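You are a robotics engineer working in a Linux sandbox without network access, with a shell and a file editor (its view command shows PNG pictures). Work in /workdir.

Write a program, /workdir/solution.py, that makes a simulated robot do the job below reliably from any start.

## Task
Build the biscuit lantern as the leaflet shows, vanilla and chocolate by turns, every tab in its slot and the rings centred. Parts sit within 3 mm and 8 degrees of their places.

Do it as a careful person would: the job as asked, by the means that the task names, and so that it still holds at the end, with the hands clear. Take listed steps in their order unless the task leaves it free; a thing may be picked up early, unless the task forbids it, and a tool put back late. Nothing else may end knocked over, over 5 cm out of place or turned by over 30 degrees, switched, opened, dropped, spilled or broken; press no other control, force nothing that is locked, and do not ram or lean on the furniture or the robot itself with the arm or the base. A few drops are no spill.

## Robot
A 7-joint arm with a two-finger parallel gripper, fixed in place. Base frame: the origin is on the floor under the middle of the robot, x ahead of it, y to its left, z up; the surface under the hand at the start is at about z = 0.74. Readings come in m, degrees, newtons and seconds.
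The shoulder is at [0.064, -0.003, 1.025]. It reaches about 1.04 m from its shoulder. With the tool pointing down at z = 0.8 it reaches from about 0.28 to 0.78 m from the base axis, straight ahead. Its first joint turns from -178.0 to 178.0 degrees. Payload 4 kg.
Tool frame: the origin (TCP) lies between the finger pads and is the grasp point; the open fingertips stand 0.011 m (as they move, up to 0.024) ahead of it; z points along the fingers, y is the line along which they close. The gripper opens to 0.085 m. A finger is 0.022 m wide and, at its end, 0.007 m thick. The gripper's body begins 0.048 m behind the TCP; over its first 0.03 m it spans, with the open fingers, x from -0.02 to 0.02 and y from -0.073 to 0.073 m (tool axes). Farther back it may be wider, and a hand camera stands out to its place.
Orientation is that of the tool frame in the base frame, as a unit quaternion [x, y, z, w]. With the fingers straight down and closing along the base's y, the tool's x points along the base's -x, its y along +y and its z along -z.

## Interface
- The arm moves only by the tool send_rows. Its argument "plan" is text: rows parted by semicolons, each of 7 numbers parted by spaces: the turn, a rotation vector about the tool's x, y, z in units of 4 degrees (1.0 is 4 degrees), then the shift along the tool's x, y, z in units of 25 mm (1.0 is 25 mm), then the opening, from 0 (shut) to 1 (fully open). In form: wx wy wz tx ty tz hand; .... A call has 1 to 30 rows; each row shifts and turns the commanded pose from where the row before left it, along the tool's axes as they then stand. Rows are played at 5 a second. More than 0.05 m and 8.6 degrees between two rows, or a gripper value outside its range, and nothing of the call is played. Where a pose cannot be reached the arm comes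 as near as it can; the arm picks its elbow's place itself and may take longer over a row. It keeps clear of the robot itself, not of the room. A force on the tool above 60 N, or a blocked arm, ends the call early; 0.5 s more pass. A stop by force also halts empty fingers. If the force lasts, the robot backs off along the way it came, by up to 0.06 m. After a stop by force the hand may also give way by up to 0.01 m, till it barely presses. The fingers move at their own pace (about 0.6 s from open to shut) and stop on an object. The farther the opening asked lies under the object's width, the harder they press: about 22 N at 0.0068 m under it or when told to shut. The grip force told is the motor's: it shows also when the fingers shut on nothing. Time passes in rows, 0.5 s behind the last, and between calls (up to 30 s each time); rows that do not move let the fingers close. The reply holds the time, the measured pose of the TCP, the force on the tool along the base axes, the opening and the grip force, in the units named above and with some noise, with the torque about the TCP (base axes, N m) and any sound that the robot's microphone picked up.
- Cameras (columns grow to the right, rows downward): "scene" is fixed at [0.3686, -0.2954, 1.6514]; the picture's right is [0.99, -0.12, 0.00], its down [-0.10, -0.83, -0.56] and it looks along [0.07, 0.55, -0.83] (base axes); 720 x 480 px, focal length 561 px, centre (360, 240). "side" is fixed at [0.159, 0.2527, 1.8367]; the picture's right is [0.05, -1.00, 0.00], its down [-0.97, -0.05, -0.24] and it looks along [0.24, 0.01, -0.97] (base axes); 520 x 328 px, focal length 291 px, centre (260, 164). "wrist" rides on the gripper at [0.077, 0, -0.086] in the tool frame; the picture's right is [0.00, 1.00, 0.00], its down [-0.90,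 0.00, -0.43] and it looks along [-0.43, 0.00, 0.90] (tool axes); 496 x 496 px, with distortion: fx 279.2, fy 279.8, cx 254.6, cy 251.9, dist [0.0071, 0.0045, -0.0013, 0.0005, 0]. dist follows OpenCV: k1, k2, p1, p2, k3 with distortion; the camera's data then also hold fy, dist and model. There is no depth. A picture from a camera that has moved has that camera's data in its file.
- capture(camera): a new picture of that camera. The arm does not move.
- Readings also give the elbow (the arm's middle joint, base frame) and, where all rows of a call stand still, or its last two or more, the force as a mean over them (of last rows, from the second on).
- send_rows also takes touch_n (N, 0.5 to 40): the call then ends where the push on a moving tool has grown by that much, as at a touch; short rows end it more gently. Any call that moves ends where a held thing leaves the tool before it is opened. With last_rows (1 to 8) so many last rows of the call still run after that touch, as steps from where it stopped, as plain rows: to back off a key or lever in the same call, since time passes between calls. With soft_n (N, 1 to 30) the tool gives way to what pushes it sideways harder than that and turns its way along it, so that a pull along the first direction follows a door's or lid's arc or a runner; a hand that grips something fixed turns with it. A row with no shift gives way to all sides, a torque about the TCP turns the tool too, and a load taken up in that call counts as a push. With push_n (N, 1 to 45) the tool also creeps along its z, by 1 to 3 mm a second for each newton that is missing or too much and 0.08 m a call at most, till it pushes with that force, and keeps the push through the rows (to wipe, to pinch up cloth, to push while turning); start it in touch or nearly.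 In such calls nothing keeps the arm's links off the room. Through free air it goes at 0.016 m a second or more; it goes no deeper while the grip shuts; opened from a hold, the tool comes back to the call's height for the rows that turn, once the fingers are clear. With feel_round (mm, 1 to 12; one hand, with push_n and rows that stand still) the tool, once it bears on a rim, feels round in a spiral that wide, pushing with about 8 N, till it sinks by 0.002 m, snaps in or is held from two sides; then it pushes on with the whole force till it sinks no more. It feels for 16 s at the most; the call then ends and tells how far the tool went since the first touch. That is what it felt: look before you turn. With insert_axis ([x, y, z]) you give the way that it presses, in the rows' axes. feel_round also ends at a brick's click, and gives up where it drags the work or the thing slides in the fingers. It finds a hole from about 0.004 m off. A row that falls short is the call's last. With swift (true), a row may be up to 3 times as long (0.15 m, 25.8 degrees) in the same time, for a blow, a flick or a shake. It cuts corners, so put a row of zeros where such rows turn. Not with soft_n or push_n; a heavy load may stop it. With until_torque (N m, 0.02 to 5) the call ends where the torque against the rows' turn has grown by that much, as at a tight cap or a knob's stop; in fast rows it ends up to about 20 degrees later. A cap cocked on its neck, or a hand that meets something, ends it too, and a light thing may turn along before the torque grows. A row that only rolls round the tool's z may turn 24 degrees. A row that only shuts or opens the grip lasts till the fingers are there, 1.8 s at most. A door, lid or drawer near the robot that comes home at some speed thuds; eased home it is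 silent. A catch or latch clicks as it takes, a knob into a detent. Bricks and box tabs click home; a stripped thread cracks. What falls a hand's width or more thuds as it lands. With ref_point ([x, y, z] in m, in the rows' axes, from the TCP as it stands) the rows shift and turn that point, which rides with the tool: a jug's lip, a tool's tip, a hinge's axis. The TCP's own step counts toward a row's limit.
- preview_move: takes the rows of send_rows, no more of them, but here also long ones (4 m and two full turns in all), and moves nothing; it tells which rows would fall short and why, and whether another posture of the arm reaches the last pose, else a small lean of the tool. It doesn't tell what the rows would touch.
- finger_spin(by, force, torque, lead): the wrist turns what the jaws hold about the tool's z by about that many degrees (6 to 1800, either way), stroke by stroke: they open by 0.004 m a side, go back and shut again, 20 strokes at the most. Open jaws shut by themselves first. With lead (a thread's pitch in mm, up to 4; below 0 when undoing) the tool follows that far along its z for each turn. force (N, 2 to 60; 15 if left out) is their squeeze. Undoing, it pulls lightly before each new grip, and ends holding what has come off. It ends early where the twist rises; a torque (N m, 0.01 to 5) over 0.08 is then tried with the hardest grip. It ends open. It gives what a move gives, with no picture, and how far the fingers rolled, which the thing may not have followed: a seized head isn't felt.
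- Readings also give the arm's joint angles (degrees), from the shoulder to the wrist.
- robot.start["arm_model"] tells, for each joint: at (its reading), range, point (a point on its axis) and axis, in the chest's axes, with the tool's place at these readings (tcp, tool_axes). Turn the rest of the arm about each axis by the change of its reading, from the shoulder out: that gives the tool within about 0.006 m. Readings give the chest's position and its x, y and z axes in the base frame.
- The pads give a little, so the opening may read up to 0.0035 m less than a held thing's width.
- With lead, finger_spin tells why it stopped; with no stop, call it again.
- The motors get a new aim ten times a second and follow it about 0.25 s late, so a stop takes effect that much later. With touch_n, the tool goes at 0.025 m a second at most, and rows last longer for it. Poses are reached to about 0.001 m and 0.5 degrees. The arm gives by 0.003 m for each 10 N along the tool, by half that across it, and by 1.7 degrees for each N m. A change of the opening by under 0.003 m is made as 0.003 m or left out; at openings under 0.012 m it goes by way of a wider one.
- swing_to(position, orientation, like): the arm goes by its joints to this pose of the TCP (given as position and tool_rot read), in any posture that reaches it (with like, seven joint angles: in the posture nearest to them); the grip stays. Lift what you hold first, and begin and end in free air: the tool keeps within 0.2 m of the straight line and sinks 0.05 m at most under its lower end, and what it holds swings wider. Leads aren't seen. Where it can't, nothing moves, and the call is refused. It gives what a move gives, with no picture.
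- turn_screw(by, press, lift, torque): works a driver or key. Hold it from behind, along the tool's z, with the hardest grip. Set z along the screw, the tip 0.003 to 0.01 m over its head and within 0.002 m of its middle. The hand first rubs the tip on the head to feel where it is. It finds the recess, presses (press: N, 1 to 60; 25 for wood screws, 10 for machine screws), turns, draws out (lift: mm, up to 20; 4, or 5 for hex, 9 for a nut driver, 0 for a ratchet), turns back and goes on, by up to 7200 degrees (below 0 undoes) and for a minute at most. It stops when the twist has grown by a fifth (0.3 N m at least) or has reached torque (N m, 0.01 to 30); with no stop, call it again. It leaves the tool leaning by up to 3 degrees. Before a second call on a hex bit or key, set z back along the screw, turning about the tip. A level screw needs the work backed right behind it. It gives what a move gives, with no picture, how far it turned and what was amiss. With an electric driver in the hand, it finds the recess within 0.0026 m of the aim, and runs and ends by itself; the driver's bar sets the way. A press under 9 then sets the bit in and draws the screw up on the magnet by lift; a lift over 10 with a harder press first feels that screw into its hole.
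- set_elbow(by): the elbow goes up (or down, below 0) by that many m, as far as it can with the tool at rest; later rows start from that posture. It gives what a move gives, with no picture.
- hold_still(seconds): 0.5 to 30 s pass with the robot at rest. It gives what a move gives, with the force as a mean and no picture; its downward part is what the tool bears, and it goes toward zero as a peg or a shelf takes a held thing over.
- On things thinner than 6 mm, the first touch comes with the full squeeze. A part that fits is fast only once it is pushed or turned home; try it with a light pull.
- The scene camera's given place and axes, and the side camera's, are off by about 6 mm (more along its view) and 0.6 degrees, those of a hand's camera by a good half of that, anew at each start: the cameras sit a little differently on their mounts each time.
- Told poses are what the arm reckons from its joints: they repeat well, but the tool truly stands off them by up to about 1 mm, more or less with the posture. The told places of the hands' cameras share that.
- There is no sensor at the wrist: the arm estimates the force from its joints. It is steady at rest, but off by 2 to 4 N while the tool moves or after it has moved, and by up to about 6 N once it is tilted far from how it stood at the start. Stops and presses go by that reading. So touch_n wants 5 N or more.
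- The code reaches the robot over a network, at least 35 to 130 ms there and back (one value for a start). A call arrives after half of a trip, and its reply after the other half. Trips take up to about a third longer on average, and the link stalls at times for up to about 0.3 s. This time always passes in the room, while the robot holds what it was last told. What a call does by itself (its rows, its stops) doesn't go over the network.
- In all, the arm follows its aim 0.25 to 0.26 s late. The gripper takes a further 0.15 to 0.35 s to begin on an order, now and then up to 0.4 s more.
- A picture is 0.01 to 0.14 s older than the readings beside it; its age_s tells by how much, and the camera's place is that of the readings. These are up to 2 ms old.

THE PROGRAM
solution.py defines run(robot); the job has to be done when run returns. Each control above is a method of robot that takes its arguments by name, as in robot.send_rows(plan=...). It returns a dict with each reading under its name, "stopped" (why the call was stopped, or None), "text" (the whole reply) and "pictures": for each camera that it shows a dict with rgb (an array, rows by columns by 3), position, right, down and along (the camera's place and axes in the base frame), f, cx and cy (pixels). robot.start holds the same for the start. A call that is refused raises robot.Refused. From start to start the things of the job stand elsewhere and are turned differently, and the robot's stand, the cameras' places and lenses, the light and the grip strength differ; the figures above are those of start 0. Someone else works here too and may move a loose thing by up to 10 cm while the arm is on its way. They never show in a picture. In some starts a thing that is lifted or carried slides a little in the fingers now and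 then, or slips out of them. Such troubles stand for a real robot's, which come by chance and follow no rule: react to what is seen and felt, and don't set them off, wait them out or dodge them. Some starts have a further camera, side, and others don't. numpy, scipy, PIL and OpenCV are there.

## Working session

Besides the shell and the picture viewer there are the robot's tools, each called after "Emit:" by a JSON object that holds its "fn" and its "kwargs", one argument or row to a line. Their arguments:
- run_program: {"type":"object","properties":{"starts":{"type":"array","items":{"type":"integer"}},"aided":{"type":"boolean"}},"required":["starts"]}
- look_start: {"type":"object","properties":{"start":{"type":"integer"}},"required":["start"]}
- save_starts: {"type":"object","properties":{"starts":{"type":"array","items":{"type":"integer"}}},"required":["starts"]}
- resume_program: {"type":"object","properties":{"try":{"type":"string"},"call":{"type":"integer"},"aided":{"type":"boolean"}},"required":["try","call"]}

Start 0 reads:
clock: 0.0
position: [0.3217, 0.3289, 1.013]
tool_rot: [0.0, 1.0, 0.001, 0.0]
contact_force: [0.0, 0.0, 0.0]
wrist_torque: [0.0, 0.0, 0.0]
grip_width: 0.0853
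grasp_force: 0.0
joint angles: [51.4, 17.0, 0.1, 92.4, -0.1, 70.5, 128.7]
elbow: [0.141, 0.0931, 1.427]
chest position: [0.0001, -0.0, 1.0247]
chest axes: [[1.0, 0.0, 0.0], [0.0, 1.0, 0.0], [0.0, 0.0, 1.0]]
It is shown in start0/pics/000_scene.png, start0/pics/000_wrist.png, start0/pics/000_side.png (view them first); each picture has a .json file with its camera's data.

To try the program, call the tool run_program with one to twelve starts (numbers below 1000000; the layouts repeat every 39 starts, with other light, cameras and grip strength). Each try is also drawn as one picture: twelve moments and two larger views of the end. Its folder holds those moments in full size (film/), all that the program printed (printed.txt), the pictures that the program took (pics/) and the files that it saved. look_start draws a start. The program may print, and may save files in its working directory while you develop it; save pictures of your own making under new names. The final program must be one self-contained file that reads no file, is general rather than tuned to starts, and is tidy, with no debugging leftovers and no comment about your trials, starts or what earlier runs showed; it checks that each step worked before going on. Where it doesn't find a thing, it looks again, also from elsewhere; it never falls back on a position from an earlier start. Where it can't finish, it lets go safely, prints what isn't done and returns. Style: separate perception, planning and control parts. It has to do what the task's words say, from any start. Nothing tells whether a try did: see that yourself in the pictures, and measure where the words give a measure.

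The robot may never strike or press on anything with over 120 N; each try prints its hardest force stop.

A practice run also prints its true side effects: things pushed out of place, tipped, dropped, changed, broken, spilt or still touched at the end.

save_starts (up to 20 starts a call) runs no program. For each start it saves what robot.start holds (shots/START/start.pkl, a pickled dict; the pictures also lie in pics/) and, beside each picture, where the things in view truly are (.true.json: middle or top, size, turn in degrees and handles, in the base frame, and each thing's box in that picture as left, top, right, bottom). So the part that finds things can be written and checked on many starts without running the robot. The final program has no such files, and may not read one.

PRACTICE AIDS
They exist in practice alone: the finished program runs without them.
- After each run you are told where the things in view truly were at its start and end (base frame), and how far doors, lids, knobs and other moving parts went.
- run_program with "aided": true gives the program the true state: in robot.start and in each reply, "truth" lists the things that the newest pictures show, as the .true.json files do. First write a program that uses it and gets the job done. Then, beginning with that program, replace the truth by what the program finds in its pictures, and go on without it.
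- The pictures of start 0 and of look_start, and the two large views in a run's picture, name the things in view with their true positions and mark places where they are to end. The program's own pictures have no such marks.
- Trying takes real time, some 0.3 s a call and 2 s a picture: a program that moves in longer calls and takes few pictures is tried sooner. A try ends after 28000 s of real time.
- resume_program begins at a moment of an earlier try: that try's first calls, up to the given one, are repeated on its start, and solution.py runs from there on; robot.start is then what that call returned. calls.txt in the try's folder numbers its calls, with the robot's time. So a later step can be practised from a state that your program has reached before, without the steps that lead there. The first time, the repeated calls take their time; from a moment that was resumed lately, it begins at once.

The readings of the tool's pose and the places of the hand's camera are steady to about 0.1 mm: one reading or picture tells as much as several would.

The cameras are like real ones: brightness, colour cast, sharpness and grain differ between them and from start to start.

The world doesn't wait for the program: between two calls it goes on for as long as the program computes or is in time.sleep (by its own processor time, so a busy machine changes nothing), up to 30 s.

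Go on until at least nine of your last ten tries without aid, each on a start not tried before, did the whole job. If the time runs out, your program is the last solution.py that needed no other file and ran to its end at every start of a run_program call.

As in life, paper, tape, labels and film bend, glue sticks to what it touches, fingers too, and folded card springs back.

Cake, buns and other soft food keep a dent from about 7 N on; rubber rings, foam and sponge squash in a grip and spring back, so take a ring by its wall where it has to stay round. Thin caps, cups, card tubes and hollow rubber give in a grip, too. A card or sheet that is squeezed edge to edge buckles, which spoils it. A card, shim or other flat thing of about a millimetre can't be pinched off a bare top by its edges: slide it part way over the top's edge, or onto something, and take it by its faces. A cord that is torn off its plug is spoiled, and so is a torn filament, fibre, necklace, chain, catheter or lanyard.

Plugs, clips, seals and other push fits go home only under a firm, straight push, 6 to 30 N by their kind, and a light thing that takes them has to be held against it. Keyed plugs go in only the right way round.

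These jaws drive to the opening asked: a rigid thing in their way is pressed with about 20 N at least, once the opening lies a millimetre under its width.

```bash
cd /workdir; ls -laR . | head -50; for f in start0/pics/*.json; do echo $f; cat $f; echo; done; nproc; python3 -V
```

```text
.:
total 16
drwxr-xr-x  4 agent agent 4096 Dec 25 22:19 .
drwxr-xr-x 22 root  root  4096 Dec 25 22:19 ..
drwxr-xr-x  2 agent agent 4096 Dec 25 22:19 pics
drwxr-xr-x  3 agent agent 4096 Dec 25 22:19 start0

./pics:
total 8
drwxr-xr-x 2 agent agent 4096 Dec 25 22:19 .
drwxr-xr-x 4 agent agent 4096 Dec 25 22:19 ..

./start0:
total 12
drwxr-xr-x 3 agent agent 4096 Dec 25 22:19 .
drwxr-xr-x 4 agent agent 4096 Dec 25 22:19 ..
drwxr-xr-x 2 agent agent 4096 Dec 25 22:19 pics

./start0/pics:
total 1132
drwxr-xr-x 2 agent agent   4096 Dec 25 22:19 .
drwxr-xr-x 3 agent agent   4096 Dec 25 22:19 ..
-rw-r--r-- 1 agent agent    198 Jan  1  1970 000_scene.json
-rw-r--r-- 1 agent agent 528647 Jan  1  1970 000_scene.png
-rw-r--r-- 1 agent agent    196 Jan  1  1970 000_side.json
-rw-r--r-- 1 agent agent 239210 Jan  1  1970 000_side.png
-rw-r--r-- 1 agent agent    272 Jan  1  1970 000_wrist.json
-rw-r--r-- 1 agent agent 362841 Jan  1  1970 000_wrist.png
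start0/pics/000_scene.json
{"position": [0.3686, -0.2954, 1.6514], "right": [0.9931, -0.1175, 0.0], "down": [-0.0977, -0.8258, -0.5554], "along": [0.0653, 0.5516, -0.8316], "f": 561.0, "cx": 360.0, "cy": 240.0, "age_s": 0.02}
start0/pics/000_side.json
{"position": [0.159, 0.2527, 1.8367], "right": [0.048, -0.9988, 0.0], "down": [-0.9705, -0.0467, -0.2364], "along": [0.2361, 0.0114, -0.9717], "f": 290.6, "cx": 260.0, "cy": 164.0, "age_s": 0.041}
start0/pics/000_wrist.json
{"position": [0.2446, 0.328, 1.0992], "right": [0.0004, 1.0, 0.0019], "down": [0.9026, -0.0012, 0.4304], "along": [0.4304, 0.0016, -0.9026], "f": 279.2, "cx": 254.6, "cy": 251.9, "fy": 279.8, "dist": [0.0071, 0.0045, -0.0013, 0.0005, 0], "model": "radial", "age_s": 0.021}
2
Python 3.13.15
```

View /workdir/start0/pics/000_scene.png

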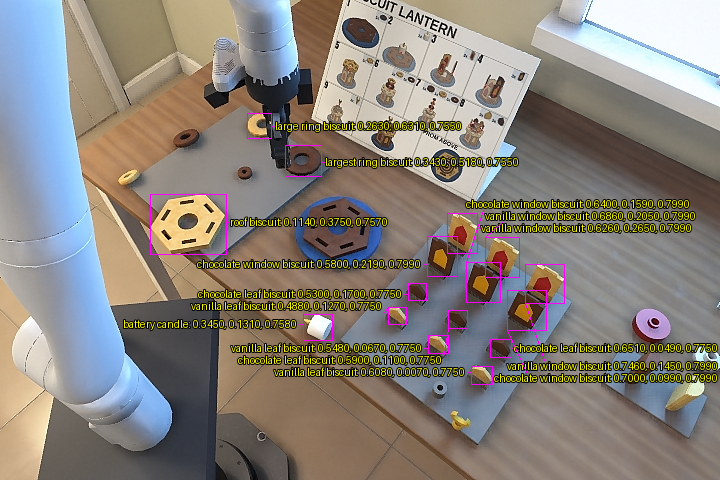

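View /workdir/start0/pics/000_wrist.png

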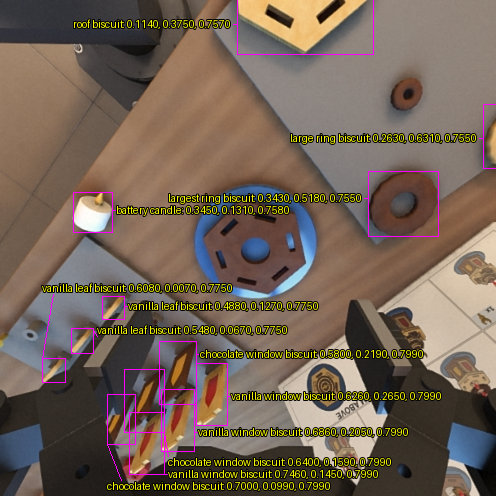

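View /workdir/start0/pics/000_side.png

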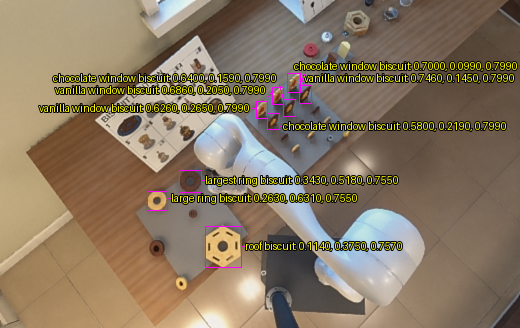

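Emit:
{"fn": "save_starts", "kwargs": {
  "starts": [0,1,2,3,4,5,6,7,8,9,10,11,12,13,14,15,16,17,18,19]
}}

```text
shots/0: start.pkl, pics/000_scene.true.json, pics/000_wrist.true.json, pics/000_side.true.json
shots/1: start.pkl, pics/000_scene.true.json, pics/000_wrist.true.json, pics/000_side.true.json
shots/2: start.pkl, pics/000_scene.true.json, pics/000_wrist.true.json, pics/000_side.true.json
shots/3: start.pkl, pics/000_scene.true.json, pics/000_wrist.true.json, pics/000_side.true.json
shots/4: start.pkl, pics/000_scene.true.json, pics/000_wrist.true.json, pics/000_side.true.json
shots/5: start.pkl, pics/000_scene.true.json, pics/000_wrist.true.json, pics/000_side.true.json
shots/6: start.pkl, pics/000_scene.true.json, pics/000_wrist.true.json, pics/000_side.true.json
shots/7: start.pkl, pics/000_scene.true.json, pics/000_wrist.true.json, pics/000_side.true.json
shots/8: start.pkl, pics/000_scene.true.json, pics/000_wrist.true.json, pics/000_side.true.json
shots/9: start.pkl, pics/000_scene.true.json, pics/000_wrist.true.json, pics/000_side.true.json
shots/10: start.pkl, pics/000_scene.true.json, pics/000_wrist.true.json, pics/000_side.true.json
shots/11: start.pkl, pics/000_scene.true.json, pics/000_wrist.true.json, pics/000_side.true.json
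shots/12: start.pkl, pics/000_scene.true.json, pics/000_wrist.true.json, pics/000_side.true.json
shots/13: start.pkl, pics/000_scene.true.json, pics/000_wrist.true.json, pics/000_side.true.json
shots/14: start.pkl, pics/000_scene.true.json, pics/000_wrist.true.json, pics/000_side.true.json
shots/15: start.pkl, pics/000_scene.true.json, pics/000_wrist.true.json, pics/000_side.true.json
shots/16: start.pkl, pics/000_scene.true.json, pics/000_wrist.true.json, pics/000_side.true.json
shots/17: start.pkl, pics/000_scene.true.json, pics/000_wrist.true.json, pics/000_side.true.json
shots/18: start.pkl, pics/000_scene.true.json, pics/000_wrist.true.json, pics/000_side.true.json
shots/19: start.pkl, pics/000_scene.true.json, pics/000_wrist.true.json, pics/000_side.true.json
```

```bash
cd /workdir; ls -R shots | head -40; cat shots/0/pics/*scene*.true.json; pip list 2>/dev/null; free -g
```

```text
shots:
0
1
10
11
12
13
14
15
16
17
18
19
2
3
4
5
6
7
8
9

shots/0:
pics
start.pkl

shots/0/pics:
000_scene.json
000_scene.png
000_scene.true.json
000_side.json
000_side.png
000_side.true.json
000_wrist.json
000_wrist.png
000_wrist.true.json

shots/1:
pics
start.pkl
{"time_s": 0.0, "things": [{"name": "vanilla window biscuit", "centre": [0.626, 0.265, 0.799], "size": [0.048, 0.007, 0.097], "yaw": -45.0, "tilt": 0, "foot_top_z": [0.751, 0.848], "box": [447, 213, 477, 253]}, {"name": "chocolate leaf biscuit", "centre": [0.53, 0.17, 0.775], "size": [0.034, 0.007, 0.041], "yaw": -45.0, "tilt": 0, "foot_top_z": [0.755, 0.796], "box": [408, 283, 426, 300]}, {"name": "chocolate window biscuit", "centre": [0.58, 0.219, 0.799], "size": [0.048, 0.007, 0.097], "yaw": -45.0, "tilt": 0, "foot_top_z": [0.751, 0.848], "box": [427, 236, 457, 276]}, {"name": "vanilla leaf biscuit", "centre": [0.488, 0.127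, 0.775], "size": [0.034, 0.007, 0.041], "yaw": -45.0, "tilt": 0, "foot_top_z": [0.755, 0.796], "box": [388, 307, 406, 324]}, {"name": "vanilla window biscuit", "centre": [0.686, 0.205, 0.799], "size": [0.048, 0.007, 0.097], "yaw": -45.0, "tilt": 0, "foot_top_z": [0.751, 0.848], "box": [485, 237, 519, 277]}, {"name": "chocolate leaf biscuit", "centre": [0.59, 0.11, 0.775], "size": [0.034, 0.007, 0.041], "yaw": -45.0, "tilt": 0, "foot_top_z": [0.755, 0.796], "box": [448, 310, 467, 328]}, {"name": "chocolate window biscuit", "centre": [0.64, 0.159, 0.799], "size": [0.048, 0.007, 0.097], "yaw": -45.0, "tilt": 0, "foot_top_z": [0.751, 0.848], "box": [466, 262, 500, 302]}, {"name": "vanilla leaf biscuit", "centre": [0.548, 0.067, 0.775], "size": [0.034, 0.007, 0.041], "yaw": -45.0, "tilt": 0, "foot_top_z": [0.755, 0.796], "box": [428, 335, 448, 353]}, {"name": "vanilla window biscuit", "centre": [0.746, 0.145, 0.799], "size": [0.048, 0.007, 0.097], "yaw": -45.0, "tilt": 0, "foot_top_z": [0.751, 0.848], "box": [525, 264, 564, 303]}, {"name": "chocolate leaf biscuit", "centre": [0.651, 0.049, 0.775], "size": [0.034, 0.007, 0.041], "yaw": -45.0, "tilt": 0, "foot_top_z": [0.755, 0.796], "box": [490, 339, 511, 357]}, {"name": "chocolate window biscuit", "centre": [0.7, 0.099, 0.799], "size": [0.048, 0.007, 0.097], "yaw": -45.0, "tilt": 0, "foot_top_z": [0.751, 0.848], "box": [507, 290, 546, 330]}, {"name": "vanilla leaf biscuit", "centre": [0.608, 0.007, 0.775], "size": [0.034, 0.007, 0.041], "yaw": -45.0, "tilt": 0, "foot_top_z": [0.755, 0.796], "box": [471, 366, 492, 384]}, {"name": "battery candle", "centre": [0.345, 0.131, 0.758], "size": [0.037, 0.037, 0.048], "yaw": 56.0, "tilt": 90, "foot_top_z": [0.732, 0.784], "box": [303, 314, 332, 340]}, {"name": "roof biscuit", "centre":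 [0.114, 0.375, 0.757], "size": [0.143, 0.124, 0.014], "yaw": -54.0, "tilt": 0, "foot_top_z": [0.75, 0.764], "box": [150, 194, 226, 254]}, {"name": "largest ring biscuit", "centre": [0.343, 0.518, 0.755], "size": [0.082, 0.082, 0.011], "yaw": -74.0, "tilt": 0, "foot_top_z": [0.75, 0.761], "box": [285, 145, 321, 176]}, {"name": "large ring biscuit", "centre": [0.263, 0.631, 0.755], "size": [0.071, 0.071, 0.011], "yaw": -133.0, "tilt": 0, "foot_top_z": [0.75, 0.761], "box": [247, 113, 271, 138]}]}               total        used        free      shared  buff/cache   available
Mem:               3           0           3           0           0           3
Swap:              0           0           0
```

```bash
cd /workdir; python3 -c "
import pickle,numpy as np
s=pickle.load(open('shots/0/start.pkl','rb'))
for k,v in s.items():
    if k=='pictures':
        for c,p in v.items():
            print(c,{a:(b if a!='rgb' else b.shape) for a,b in p.items()})
    else: print(k,v)
import cv2,scipy,PIL;print(cv2.__version__,scipy.__version__,np.__version__)
"; python3 -c "import matplotlib; print(matplotlib.__version__)"; python3 -c "import sklearn"; python3 -c "import torch"; python3 -c "import mujoco"; python3 -c "import numba"; which gcc g++ cc
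```

```text
stopped None
text clock: 0.0
position: [0.3217, 0.3289, 1.013]
tool_rot: [0.0, 1.0, 0.001, 0.0]
contact_force: [0.0, 0.0, 0.0]
wrist_torque: [0.0, 0.0, 0.0]
grip_width: 0.0853
grasp_force: 0.0
joint angles: [51.4, 17.0, 0.1, 92.4, -0.1, 70.5, 128.7]
elbow: [0.141, 0.0931, 1.427]
chest position: [0.0001, -0.0, 1.0247]
chest axes: [[1.0, 0.0, 0.0], [0.0, 1.0, 0.0], [0.0, 0.0, 1.0]]
clock 0.0
position [0.3217, 0.3289, 1.013]
tool_rot [0.0, 1.0, 0.001, 0.0]
contact_force [0.0, 0.0, 0.0]
wrist_torque [0.0, 0.0, 0.0]
grip_width 0.0853
grasp_force 0.0
joint angles [51.4, 17.0, 0.1, 92.4, -0.1, 70.5, 128.7]
elbow [0.141, 0.0931, 1.427]
chest position [0.0001, -0.0, 1.0247]
chest axes [[1.0, 0.0, 0.0], [0.0, 1.0, 0.0], [0.0, 0.0, 1.0]]
scene {'position': array([ 0.3686, -0.2954,  1.6514]), 'right': array([ 0.9931, -0.1175,  0.    ]), 'down': array([-0.0977, -0.8258, -0.5554]), 'along': array([ 0.0653,  0.5516, -0.8316]), 'f': 561.0, 'cx': 360.0, 'cy': 240.0, 'age_s': 0.02, 'rgb': (480, 720, 3)}
wrist {'position': array([0.2446, 0.328 , 1.0992]), 'right': array([4.0e-04, 1.0e+00, 1.9e-03]), 'down': array([ 0.9026, -0.0012,  0.4304]), 'along': array([ 0.4304,  0.0016, -0.9026]), 'f': 279.2, 'cx': 254.6, 'cy': 251.9, 'fy': 279.8, 'dist': array([ 0.0071,  0.0045, -0.0013,  0.0005,  0.    ]), 'model': 'radial', 'age_s': 0.021, 'rgb': (496, 496, 3)}
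side {'position': array([0.159 , 0.2527, 1.8367]), 'right': array([ 0.048 , -0.9988,  0.    ]), 'down': array([-0.9705, -0.0467, -0.2364]), 'along': array([ 0.2361,  0.0114, -0.9717]), 'f': 290.6, 'cx': 260.0, 'cy': 164.0, 'age_s': 0.041, 'rgb': (328, 520, 3)}
arm_model {'at': [51.41, 17.01, 0.15, 92.43, -0.07, 70.48, 128.73], 'range': [[-175.0, 175.0], [-126.0, 126.0], [-175.0, 175.0], [2.0, 145.0], [-175.0, 175.0], [-117.0, 117.0], [-175.0, 175.0]], 'point': [[0.06, 0.0, -0.1284], [0.0642, -0.0034, 0.0], [0.1076, 0.0408, 0.2012], [0.141, 0.0929, 0.4023], [0.2591, 0.2502, 0.333], [0.3214, 0.3282, 0.2977], [0.3214, 0.3285, 0.1302]], 'axis': [[0.0, 0.0, 1.0], [-0.7816, 0.6238, 0.0], [-0.1825, -0.2287, -0.9562], [-0.7801, 0.6257, -0.0007], [-0.5902, -0.7354, 0.3329], [-0.7798, 0.626, 0.0004], [-0.0006, -0.0013, 1.0]], 'slides': [False, False, False, False, False, False, False], 'tcp': [0.3215, 0.3287, -0.0118], 'tool_axes': [[-1.0, 0.0005, -0.0006], [0.0005, 1.0, 0.0013], [0.0006, 0.0013, -1.0]]}
4.12.0 1.16.1 2.3.5Traceback (most recent call last):
  File "<string>", line 1, in <module>
    import matplotlib; print(matplotlib.__version__)
    ^^^^^^^^^^^^^^^^^
ModuleNotFoundError: No module named 'matplotlib'
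Traceback (most recent call last):
  File "<string>", line 1, in <module>
    import sklearn
ModuleNotFoundError: No module named 'sklearn'
Traceback (most recent call last):
  File "<string>", line 1, in <module>
    import torch
ModuleNotFoundError: No module named 'torch'
Traceback (most recent call last):
  File "<string>", line 1, in <module>
    import numba
ModuleNotFoundError: No module named 'numba'
which: no gcc in (/usr/local/sbin:/usr/local/bin:/usr/sbin:/usr/bin:/sbin:/bin)
which: no g++ in (/usr/local/sbin:/usr/local/bin:/usr/sbin:/usr/bin:/sbin:/bin)
which: no cc in (/usr/local/sbin:/usr/local/bin:/usr/sbin:/usr/bin:/sbin:/bin)
```

```bash
cd /workdir; mkdir -p v; python3 -c "
import pickle,numpy as np,cv2
ims=[]
for i in range(20):
    s=pickle.load(open(f'shots/{i}/start.pkl','rb'))
    print(i,s['position'],s['tool_rot'],list(s['pictures']),[ (p['rgb'].shape,round(p['f'])) for p in s['pictures'].values()], s['pictures']['scene']['position'],s['chest position'] if 'chest position' in s else '')
    im=s['pictures']['scene']['rgb'][:,:,::-1].copy()
    im=cv2.resize(im,(720,480))
    cv2.putText(im,str(i),(5,25),0,1,(0,0,255),2)
    ims.append(im)
for k in range(0,20,6):
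    a=ims[k:k+6]
    while len(a)<6:a.append(a[0]*0)
    cv2.imwrite(f'v/sc{k}.png',np.vstack([np.hstack(a[j:j+2]) for j in (0,2,4)]))
s=pickle.load(open(f'shots/0/start.pkl','rb'))
im=s['pictures']['scene']['rgb'][:,:,::-1]
cv2.imwrite('v/leaf0.png',cv2.resize(im[0:210,300:550],None,fx=5,fy=5,interpolation=cv2.INTER_CUBIC))
"
```

```text
0 [0.3217, 0.3289, 1.013] [0.0, 1.0, 0.001, 0.0] ['scene', 'wrist', 'side'] [((480, 720, 3), 561), ((496, 496, 3), 279), ((328, 520, 3), 291)] [ 0.3686 -0.2954  1.6514] [0.0001, -0.0, 1.0247]
1 [0.4734, 0.2745, 0.9928] [-0.001, 1.0, 0.0, -0.001] ['scene', 'wrist', 'side'] [((480, 720, 3), 457), ((496, 496, 3), 279), ((328, 520, 3), 364)] [-0.3682  0.4747  1.5445] [-0.0, -0.0001, 1.0249]
2 [0.406, 0.2882, 1.0872] [0.0, 1.0, 0.0, 0.0] ['scene', 'wrist', 'side'] [((480, 720, 3), 549), ((496, 496, 3), 279), ((328, 520, 3), 451)] [ 0.672  -0.3278  1.551 ] [-0.0001, 0.0001, 1.0248]
3 [0.4637, 0.1392, 0.9938] [0.0, 1.0, 0.0, 0.001] ['scene', 'wrist', 'side'] [((480, 720, 3), 659), ((496, 496, 3), 279), ((328, 520, 3), 279)] [-0.7213  0.5594  1.7496] [0.0002, 0.0, 1.0247]
4 [0.4577, -0.0464, 1.0739] [0.0, 1.0, 0.0, 0.001] ['scene', 'wrist', 'side'] [((480, 720, 3), 540), ((496, 496, 3), 279), ((328, 520, 3), 451)] [-0.0059  0.6002  1.5905] [0.0001, -0.0001, 1.0249]
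5 [0.5047, 0.0846, 1.0393] [-0.001, 1.0, 0.0, 0.0] ['scene', 'wrist', 'side'] [((480, 720, 3), 478), ((496, 496, 3), 279), ((328, 520, 3), 356)] [-0.0813  0.5188  1.4947] [0.0001, 0.0002, 1.0249]
6 [0.177, 0.4697, 0.9895] [0.001, 1.0, -0.001, -0.001] ['scene', 'wrist', 'side'] [((480, 720, 3), 659), ((496, 496, 3), 279), ((328, 520, 3), 404)] [ 0.6985 -0.7249  1.5808] [0.0001, 0.0001, 1.0246]
7 [0.3741, 0.2882, 0.9994] [0.0, 1.0, 0.0, 0.0] ['scene', 'wrist', 'side'] [((480, 720, 3), 624), ((496, 496, 3), 279), ((328, 520, 3), 451)] [-0.6699  0.801   1.7066] [-0.0, 0.0001, 1.0248]
8 [0.3121, 0.3117, 1.0692] [0.0, 1.0, 0.0, 0.0] ['scene', 'wrist', 'side'] [((480, 720, 3), 553), ((496, 496, 3), 279), ((328, 520, 3), 284)] [ 0.3994 -0.3006  1.6712] [-0.0001, 0.0, 1.0248]
9 [0.2626, 0.3886, 1.0139] [0.0, 1.0, 0.0, 0.0] ['scene', 'wrist', 'side'] [((480, 720, 3), 659), ((496, 496, 3), 279), ((328, 520, 3), 451)] [ 0.5337 -0.4088  1.4926] [0.0001, -0.0001, 1.0247]
10 [0.4432, -0.1237, 1.0506] [-0.001, 1.0, 0.0, 0.0] ['scene', 'wrist', 'side'] [((480, 720, 3), 659), ((496, 496, 3), 279), ((328, 520, 3), 451)] [-0.1482 -0.6384  1.3792] [0.0, -0.0, 1.0248]
11 [0.4532, 0.0777, 1.0352] [0.0, 1.0, 0.0, 0.0] ['scene', 'wrist', 'side'] [((480, 720, 3), 659), ((496, 496, 3), 279), ((328, 520, 3), 451)] [-0.8588  0.53    1.56  ] [0.0, -0.0002, 1.0249]
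12 [0.0895, 0.3654, 1.0781] [0.0, 1.0, 0.0, 0.0] ['scene', 'wrist', 'side'] [((480, 720, 3), 581), ((496, 496, 3), 279), ((328, 520, 3), 330)] [ 0.733  -0.2374  1.5088] [-0.0, -0.0, 1.0248]
13 [0.2909, -0.3321, 1.0285] [0.001, 1.0, 0.001, 0.0] ['scene', 'wrist', 'side'] [((480, 720, 3), 453), ((496, 496, 3), 279), ((328, 520, 3), 338)] [0.3303 0.855  1.4182] [0.0, 0.0001, 1.0248]
14 [0.4599, -0.0056, 1.0162] [0.0, 1.0, 0.0, 0.0] ['scene', 'wrist', 'side'] [((480, 720, 3), 431), ((496, 496, 3), 279), ((328, 520, 3), 323)] [0.4446 0.8686 1.4656] [-0.0, -0.0001, 1.025]
15 [0.5233, -0.0921, 1.0051] [-0.001, 1.0, 0.0, 0.0] ['scene', 'wrist', 'side'] [((480, 720, 3), 553), ((496, 496, 3), 279), ((328, 520, 3), 451)] [ 0.0371 -0.687   1.3711] [0.0001, -0.0003, 1.0248]
16 [0.5385, -0.0747, 1.0335] [-0.001, 1.0, 0.0, 0.0] ['scene', 'wrist', 'side'] [((480, 720, 3), 659), ((496, 496, 3), 279), ((328, 520, 3), 392)] [-0.0802  1.1029  2.0523] [0.0001, -0.0, 1.0248]
17 [0.3264, 0.324, 1.0425] [0.0, 1.0, 0.0, 0.0] ['scene', 'wrist', 'side'] [((480, 720, 3), 603), ((496, 496, 3), 279), ((328, 520, 3), 313)] [ 0.2956 -0.3347  1.5387] [0.0002, -0.0001, 1.0248]
18 [0.4175, -0.3479, 0.9903] [-0.001, 1.0, -0.001, 0.0] ['scene', 'wrist', 'side'] [((480, 720, 3), 557), ((496, 496, 3), 279), ((328, 520, 3), 319)] [0.1176 0.7415 1.9375] [-0.0002, -0.0002, 1.0247]
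19 [0.4595, -0.0216, 1.032] [0.001, 1.0, 0.001, 0.0] ['scene', 'wrist', 'side'] [((480, 720, 3), 619), ((496, 496, 3), 279), ((328, 520, 3), 336)] [-0.0235  0.8238  1.7799] [0.0002, 0.0001, 1.0248]
```

View /workdir/v/leaf0.png

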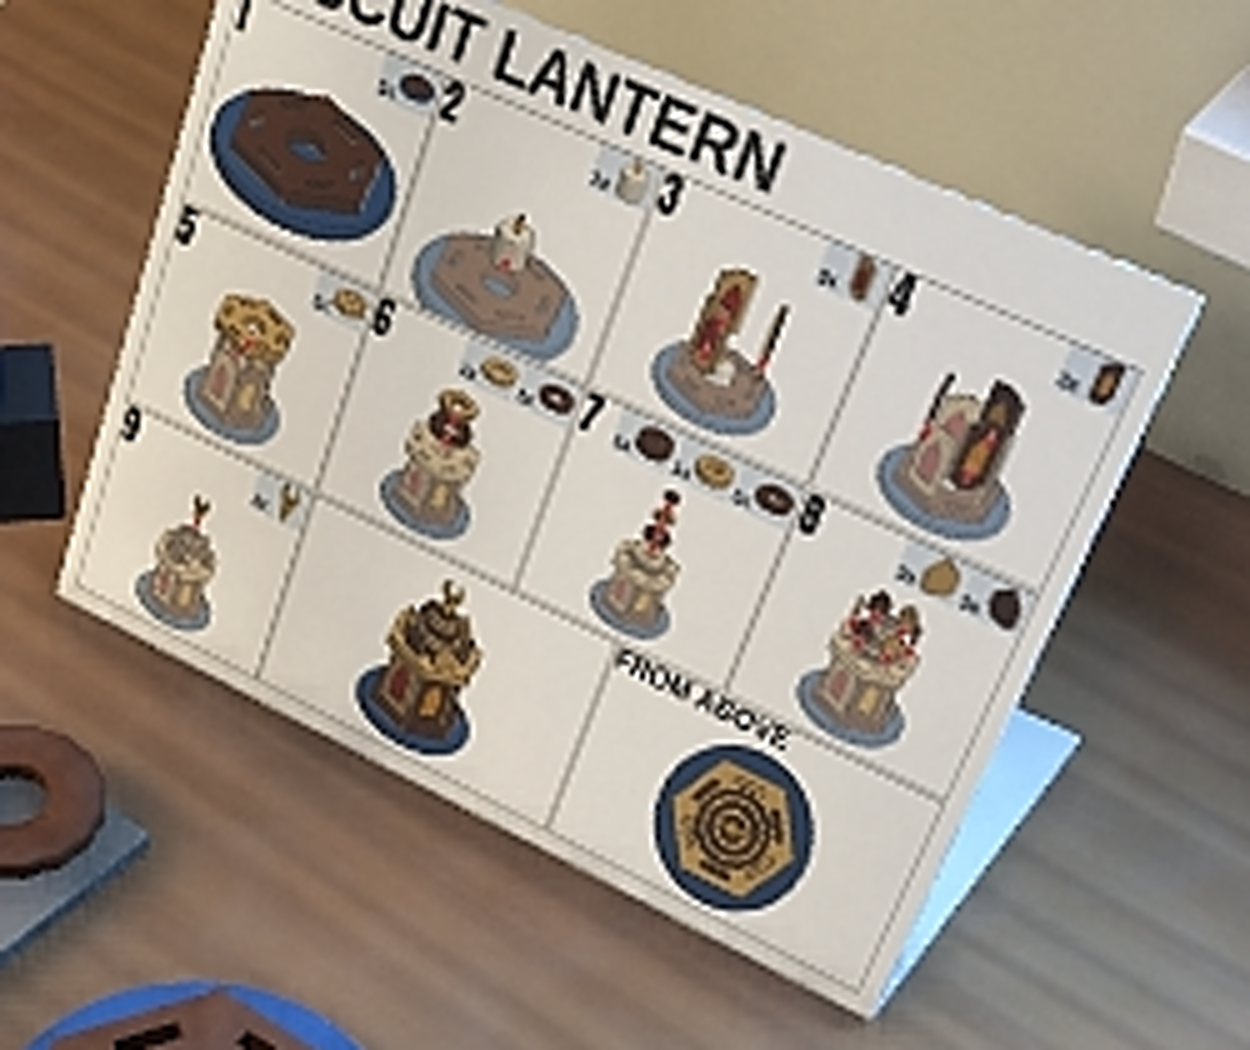

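View /workdir/v/sc0.png

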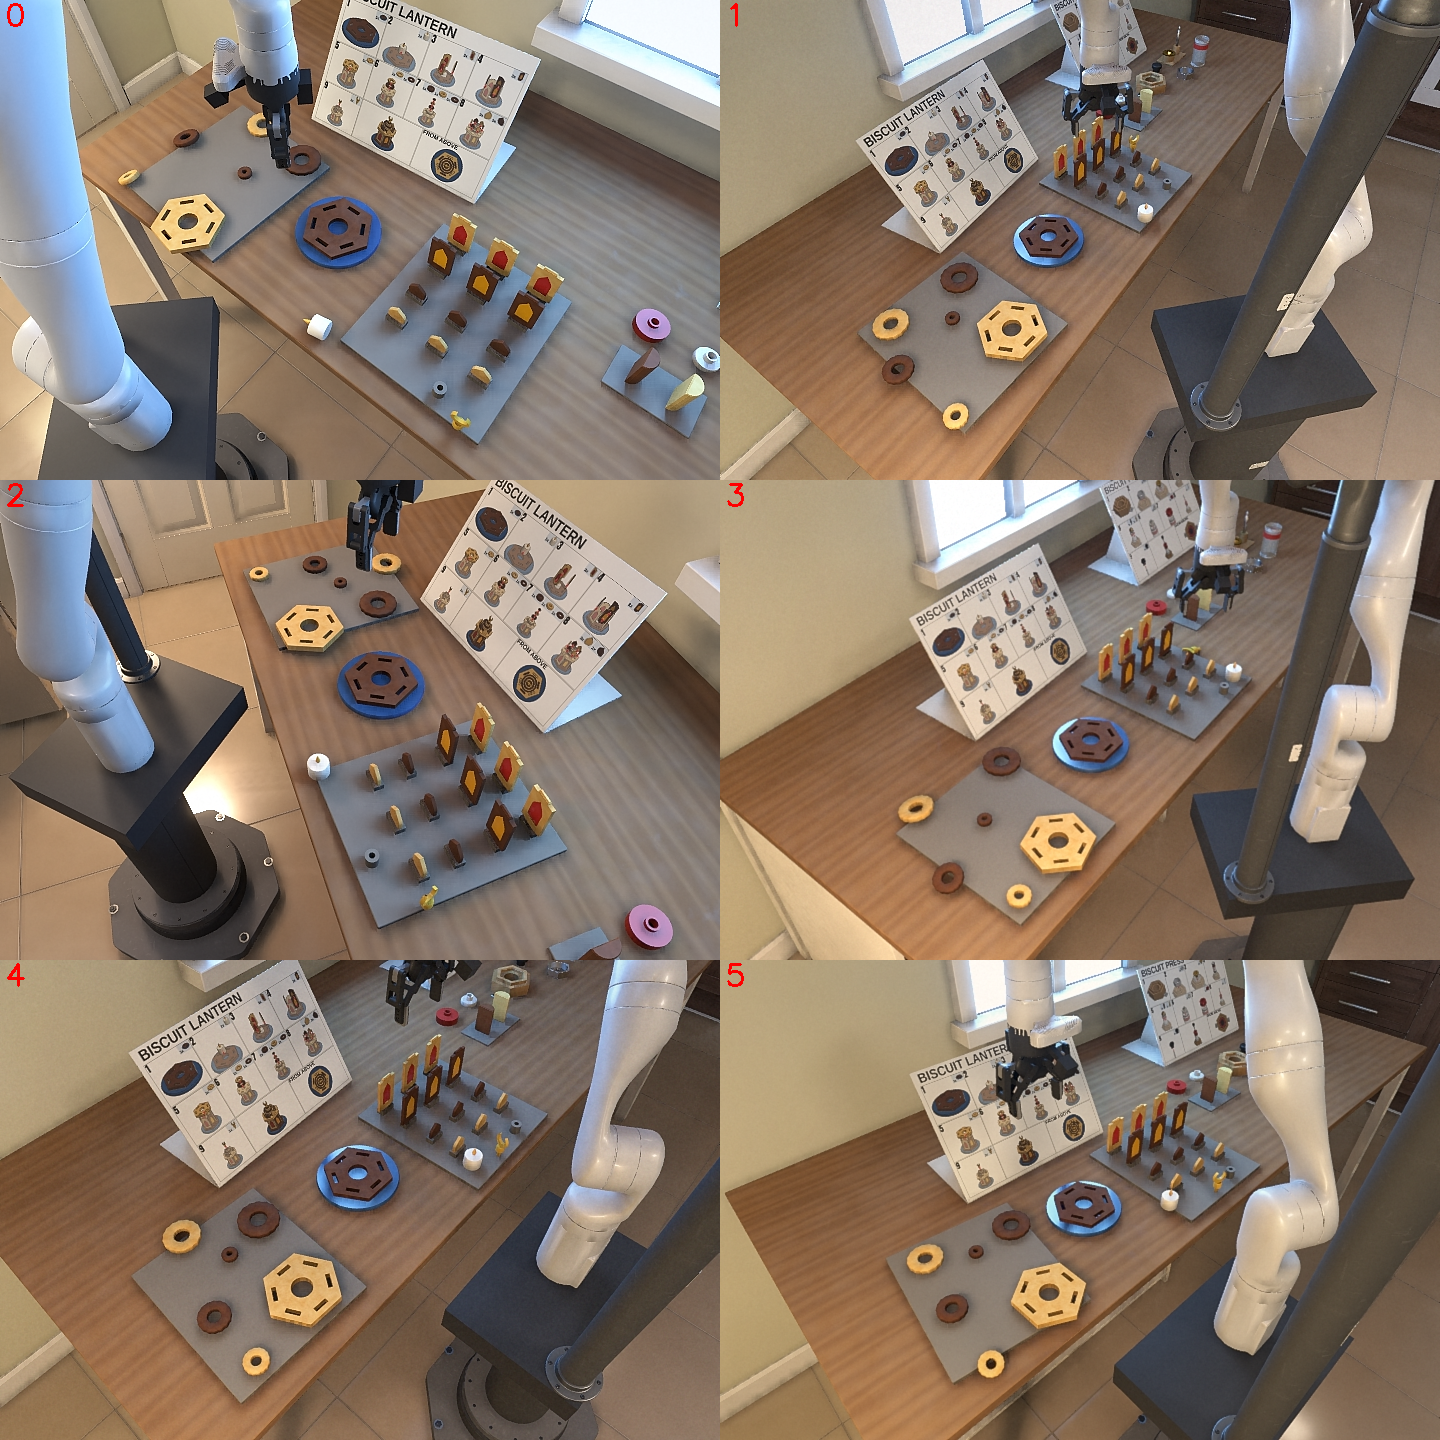

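View /workdir/v/sc6.png

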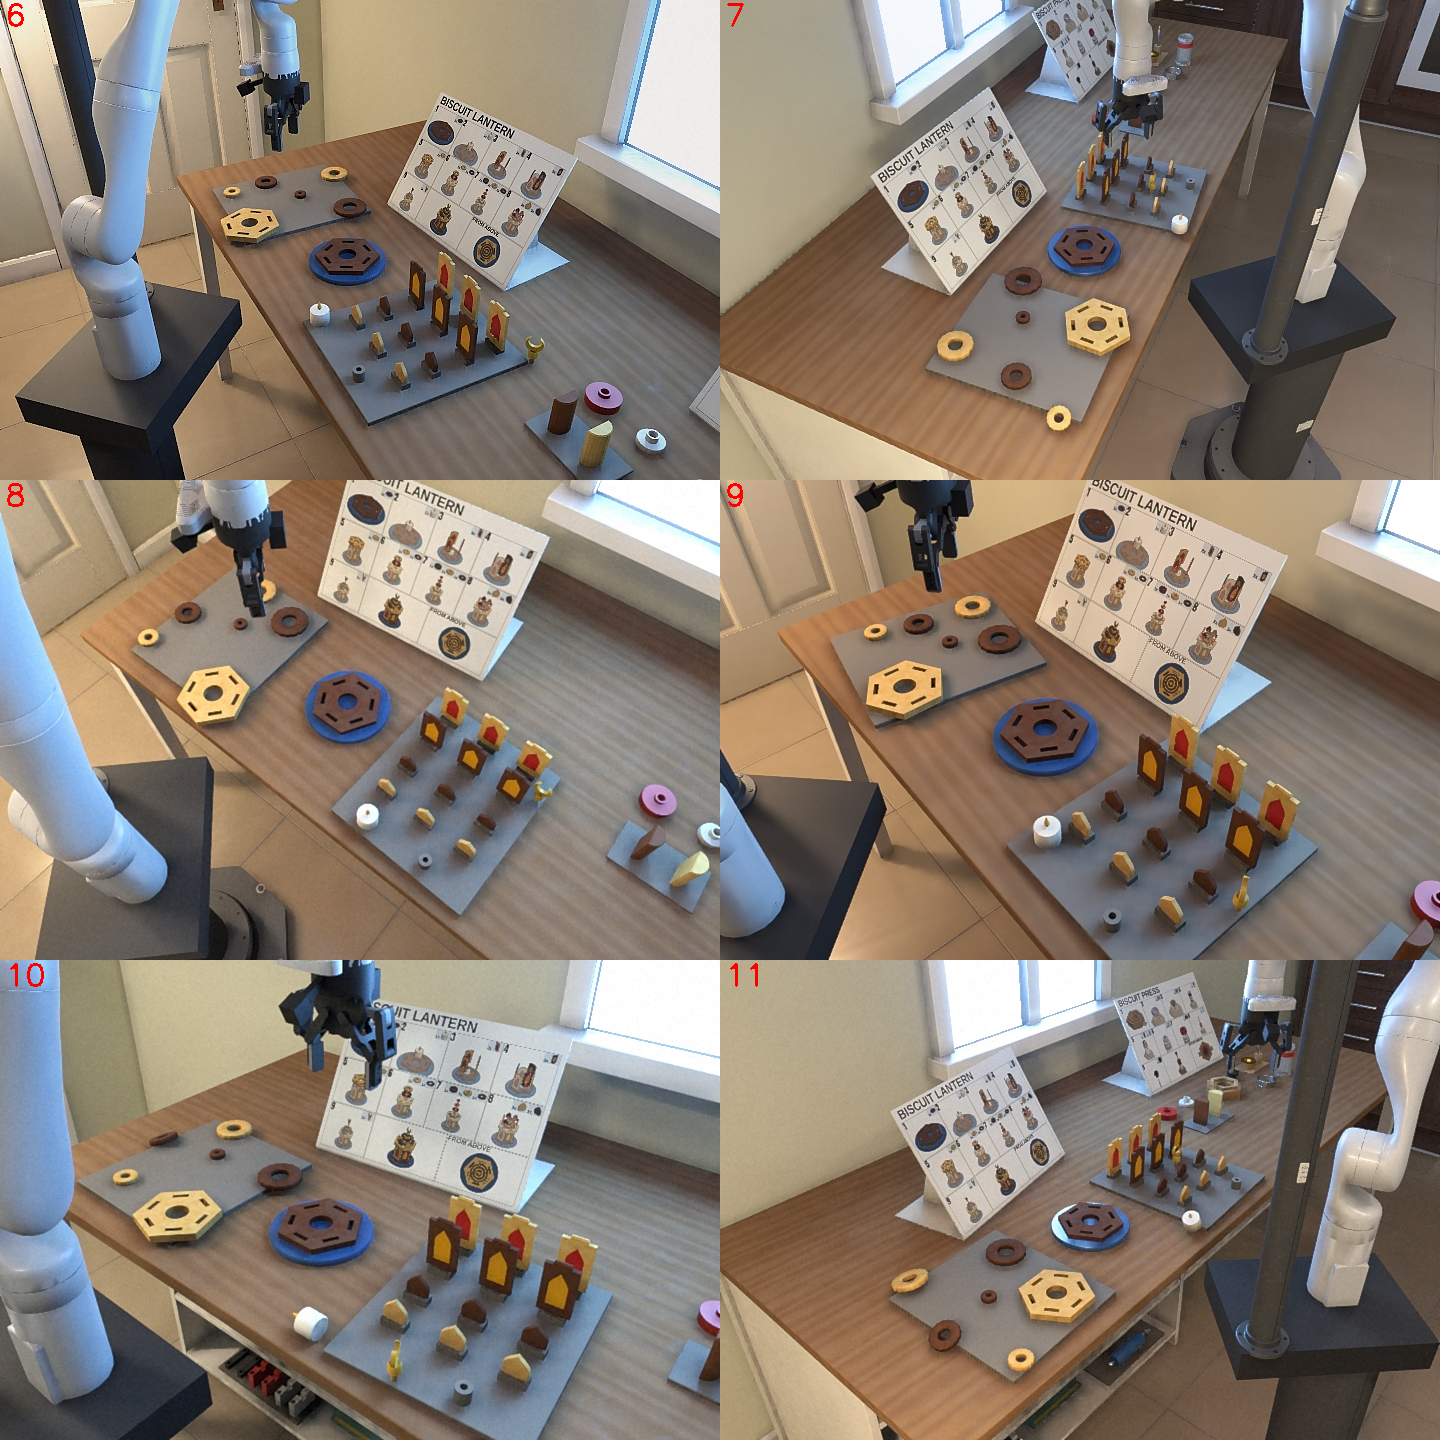

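View /workdir/v/sc12.png

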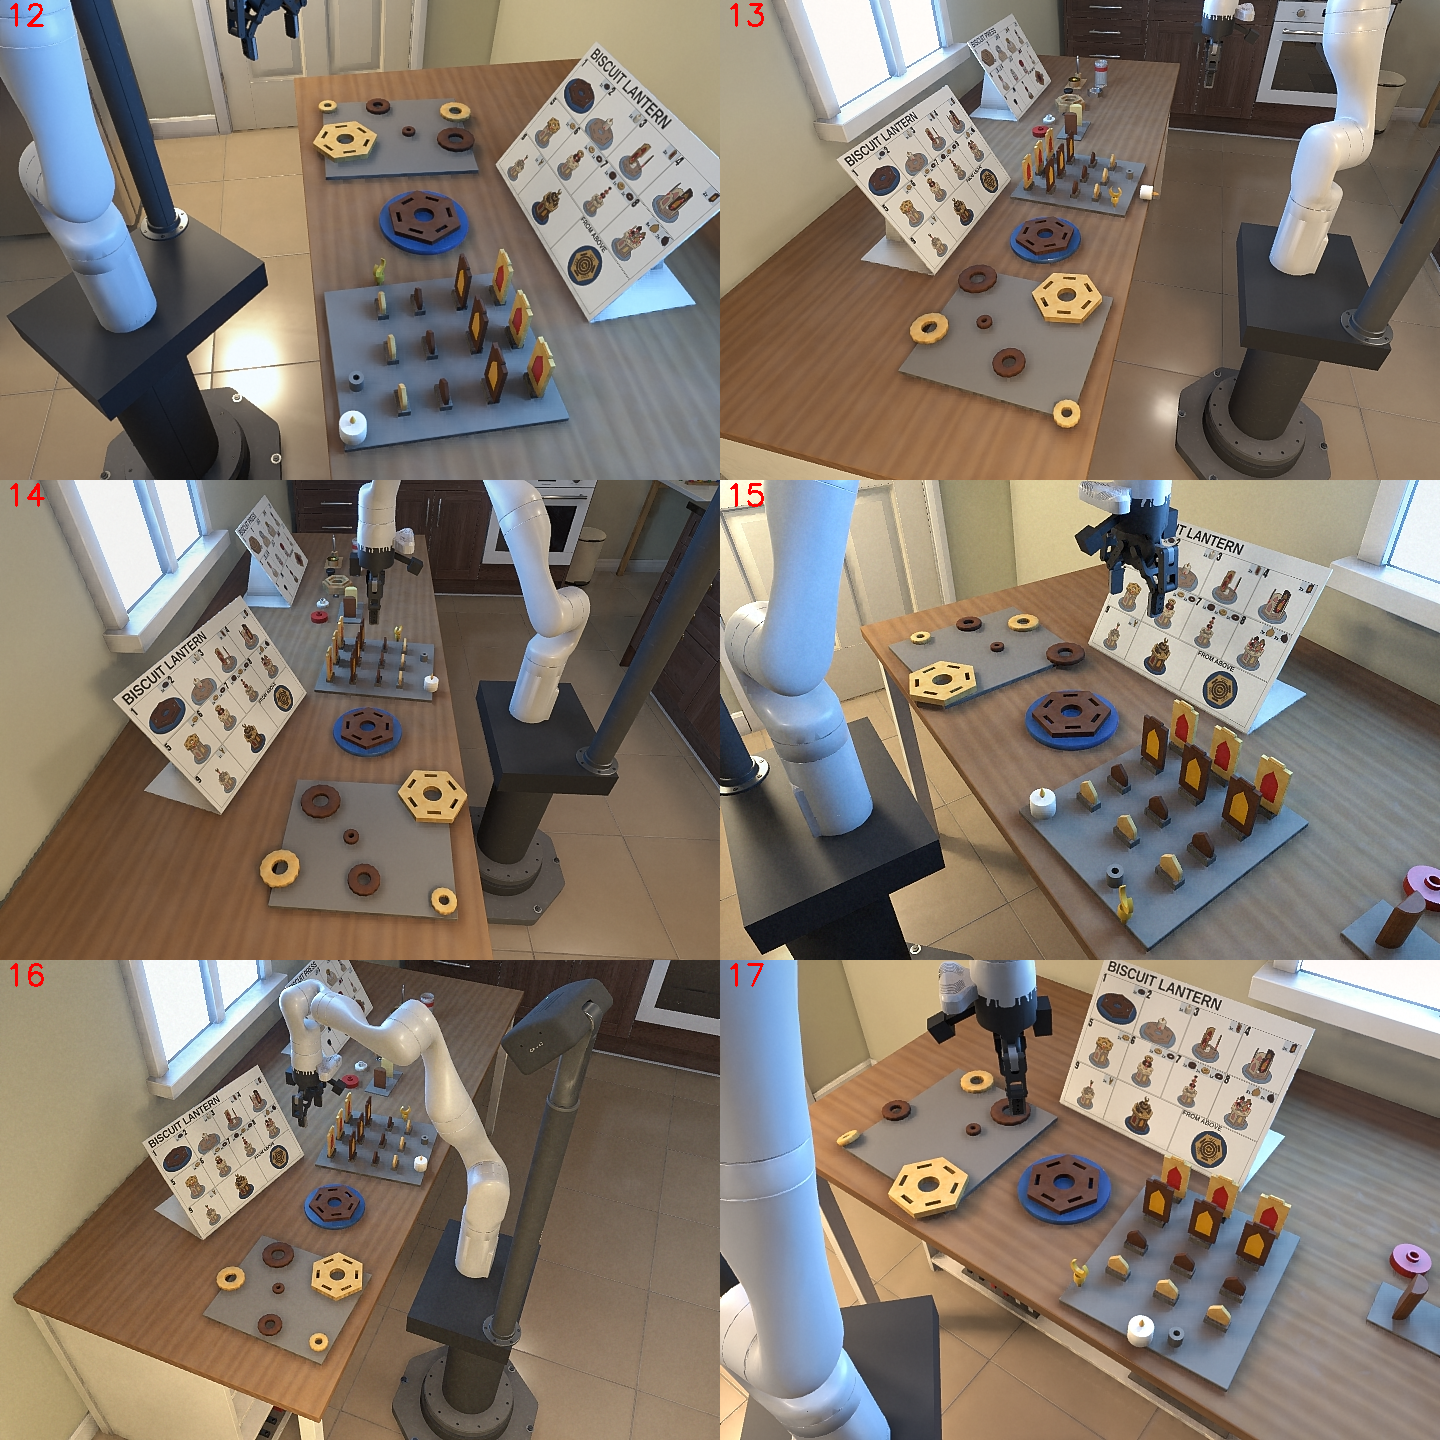

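Emit:
{"fn": "save_starts", "kwargs": {
  "starts": [20,21,22,23,24,25,26,27,28,29,30,31,32,33,34,35,36,37,38,39]
}}

```text
shots/20: start.pkl, pics/000_scene.true.json, pics/000_wrist.true.json, pics/000_side.true.json
shots/21: start.pkl, pics/000_scene.true.json, pics/000_wrist.true.json, pics/000_side.true.json
shots/22: start.pkl, pics/000_scene.true.json, pics/000_wrist.true.json, pics/000_side.true.json
shots/23: start.pkl, pics/000_scene.true.json, pics/000_wrist.true.json, pics/000_side.true.json
shots/24: start.pkl, pics/000_scene.true.json, pics/000_wrist.true.json, pics/000_side.true.json
shots/25: start.pkl, pics/000_scene.true.json, pics/000_wrist.true.json, pics/000_side.true.json
shots/26: start.pkl, pics/000_scene.true.json, pics/000_wrist.true.json, pics/000_side.true.json
shots/27: start.pkl, pics/000_scene.true.json, pics/000_wrist.true.json, pics/000_side.true.json
shots/28: start.pkl, pics/000_scene.true.json, pics/000_wrist.true.json, pics/000_side.true.json
shots/29: start.pkl, pics/000_scene.true.json, pics/000_wrist.true.json, pics/000_side.true.json
shots/30: start.pkl, pics/000_scene.true.json, pics/000_wrist.true.json, pics/000_side.true.json
shots/31: start.pkl, pics/000_scene.true.json, pics/000_wrist.true.json, pics/000_side.true.json
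shots/32: start.pkl, pics/000_scene.true.json, pics/000_wrist.true.json, pics/000_side.true.json
shots/33: start.pkl, pics/000_scene.true.json, pics/000_wrist.true.json, pics/000_side.true.json
shots/34: start.pkl, pics/000_scene.true.json, pics/000_wrist.true.json, pics/000_side.true.json
shots/35: start.pkl, pics/000_scene.true.json, pics/000_wrist.true.json, pics/000_side.true.json
shots/36: start.pkl, pics/000_scene.true.json, pics/000_wrist.true.json, pics/000_side.true.json
shots/37: start.pkl, pics/000_scene.true.json, pics/000_wrist.true.json, pics/000_side.true.json
shots/38: start.pkl, pics/000_scene.true.json, pics/000_wrist.true.json, pics/000_side.true.json
shots/39: start.pkl, pics/000_scene.true.json, pics/000_wrist.true.json, pics/000_side.true.json
```

Emit:
{"fn": "look_start", "kwargs": {
  "start": 9
}}

```text
clock: 0.0
position: [0.2626, 0.3886, 1.0139]
tool_rot: [0.0, 1.0, 0.0, 0.0]
contact_force: [0.0, 0.0, 0.0]
wrist_torque: [0.0, 0.0, 0.0]
grip_width: 0.0853
grasp_force: 0.0
joint angles: [61.3, 19.4, -1.4, 88.8, 0.5, 71.8, 117.3]
elbow: [0.1319, 0.12, 1.422]
chest position: [0.0001, -0.0001, 1.0247]
chest axes: [[1.0, 0.0, 0.0], [0.0, 1.0, 0.0], [0.0, 0.0, 1.0]]
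pictures: runs/003_start9/pics/000_scene.png, runs/003_start9/pics/000_wrist.png, runs/003_start9/pics/000_side.png
```

View /workdir/runs/003_start9/pics/000_scene.png

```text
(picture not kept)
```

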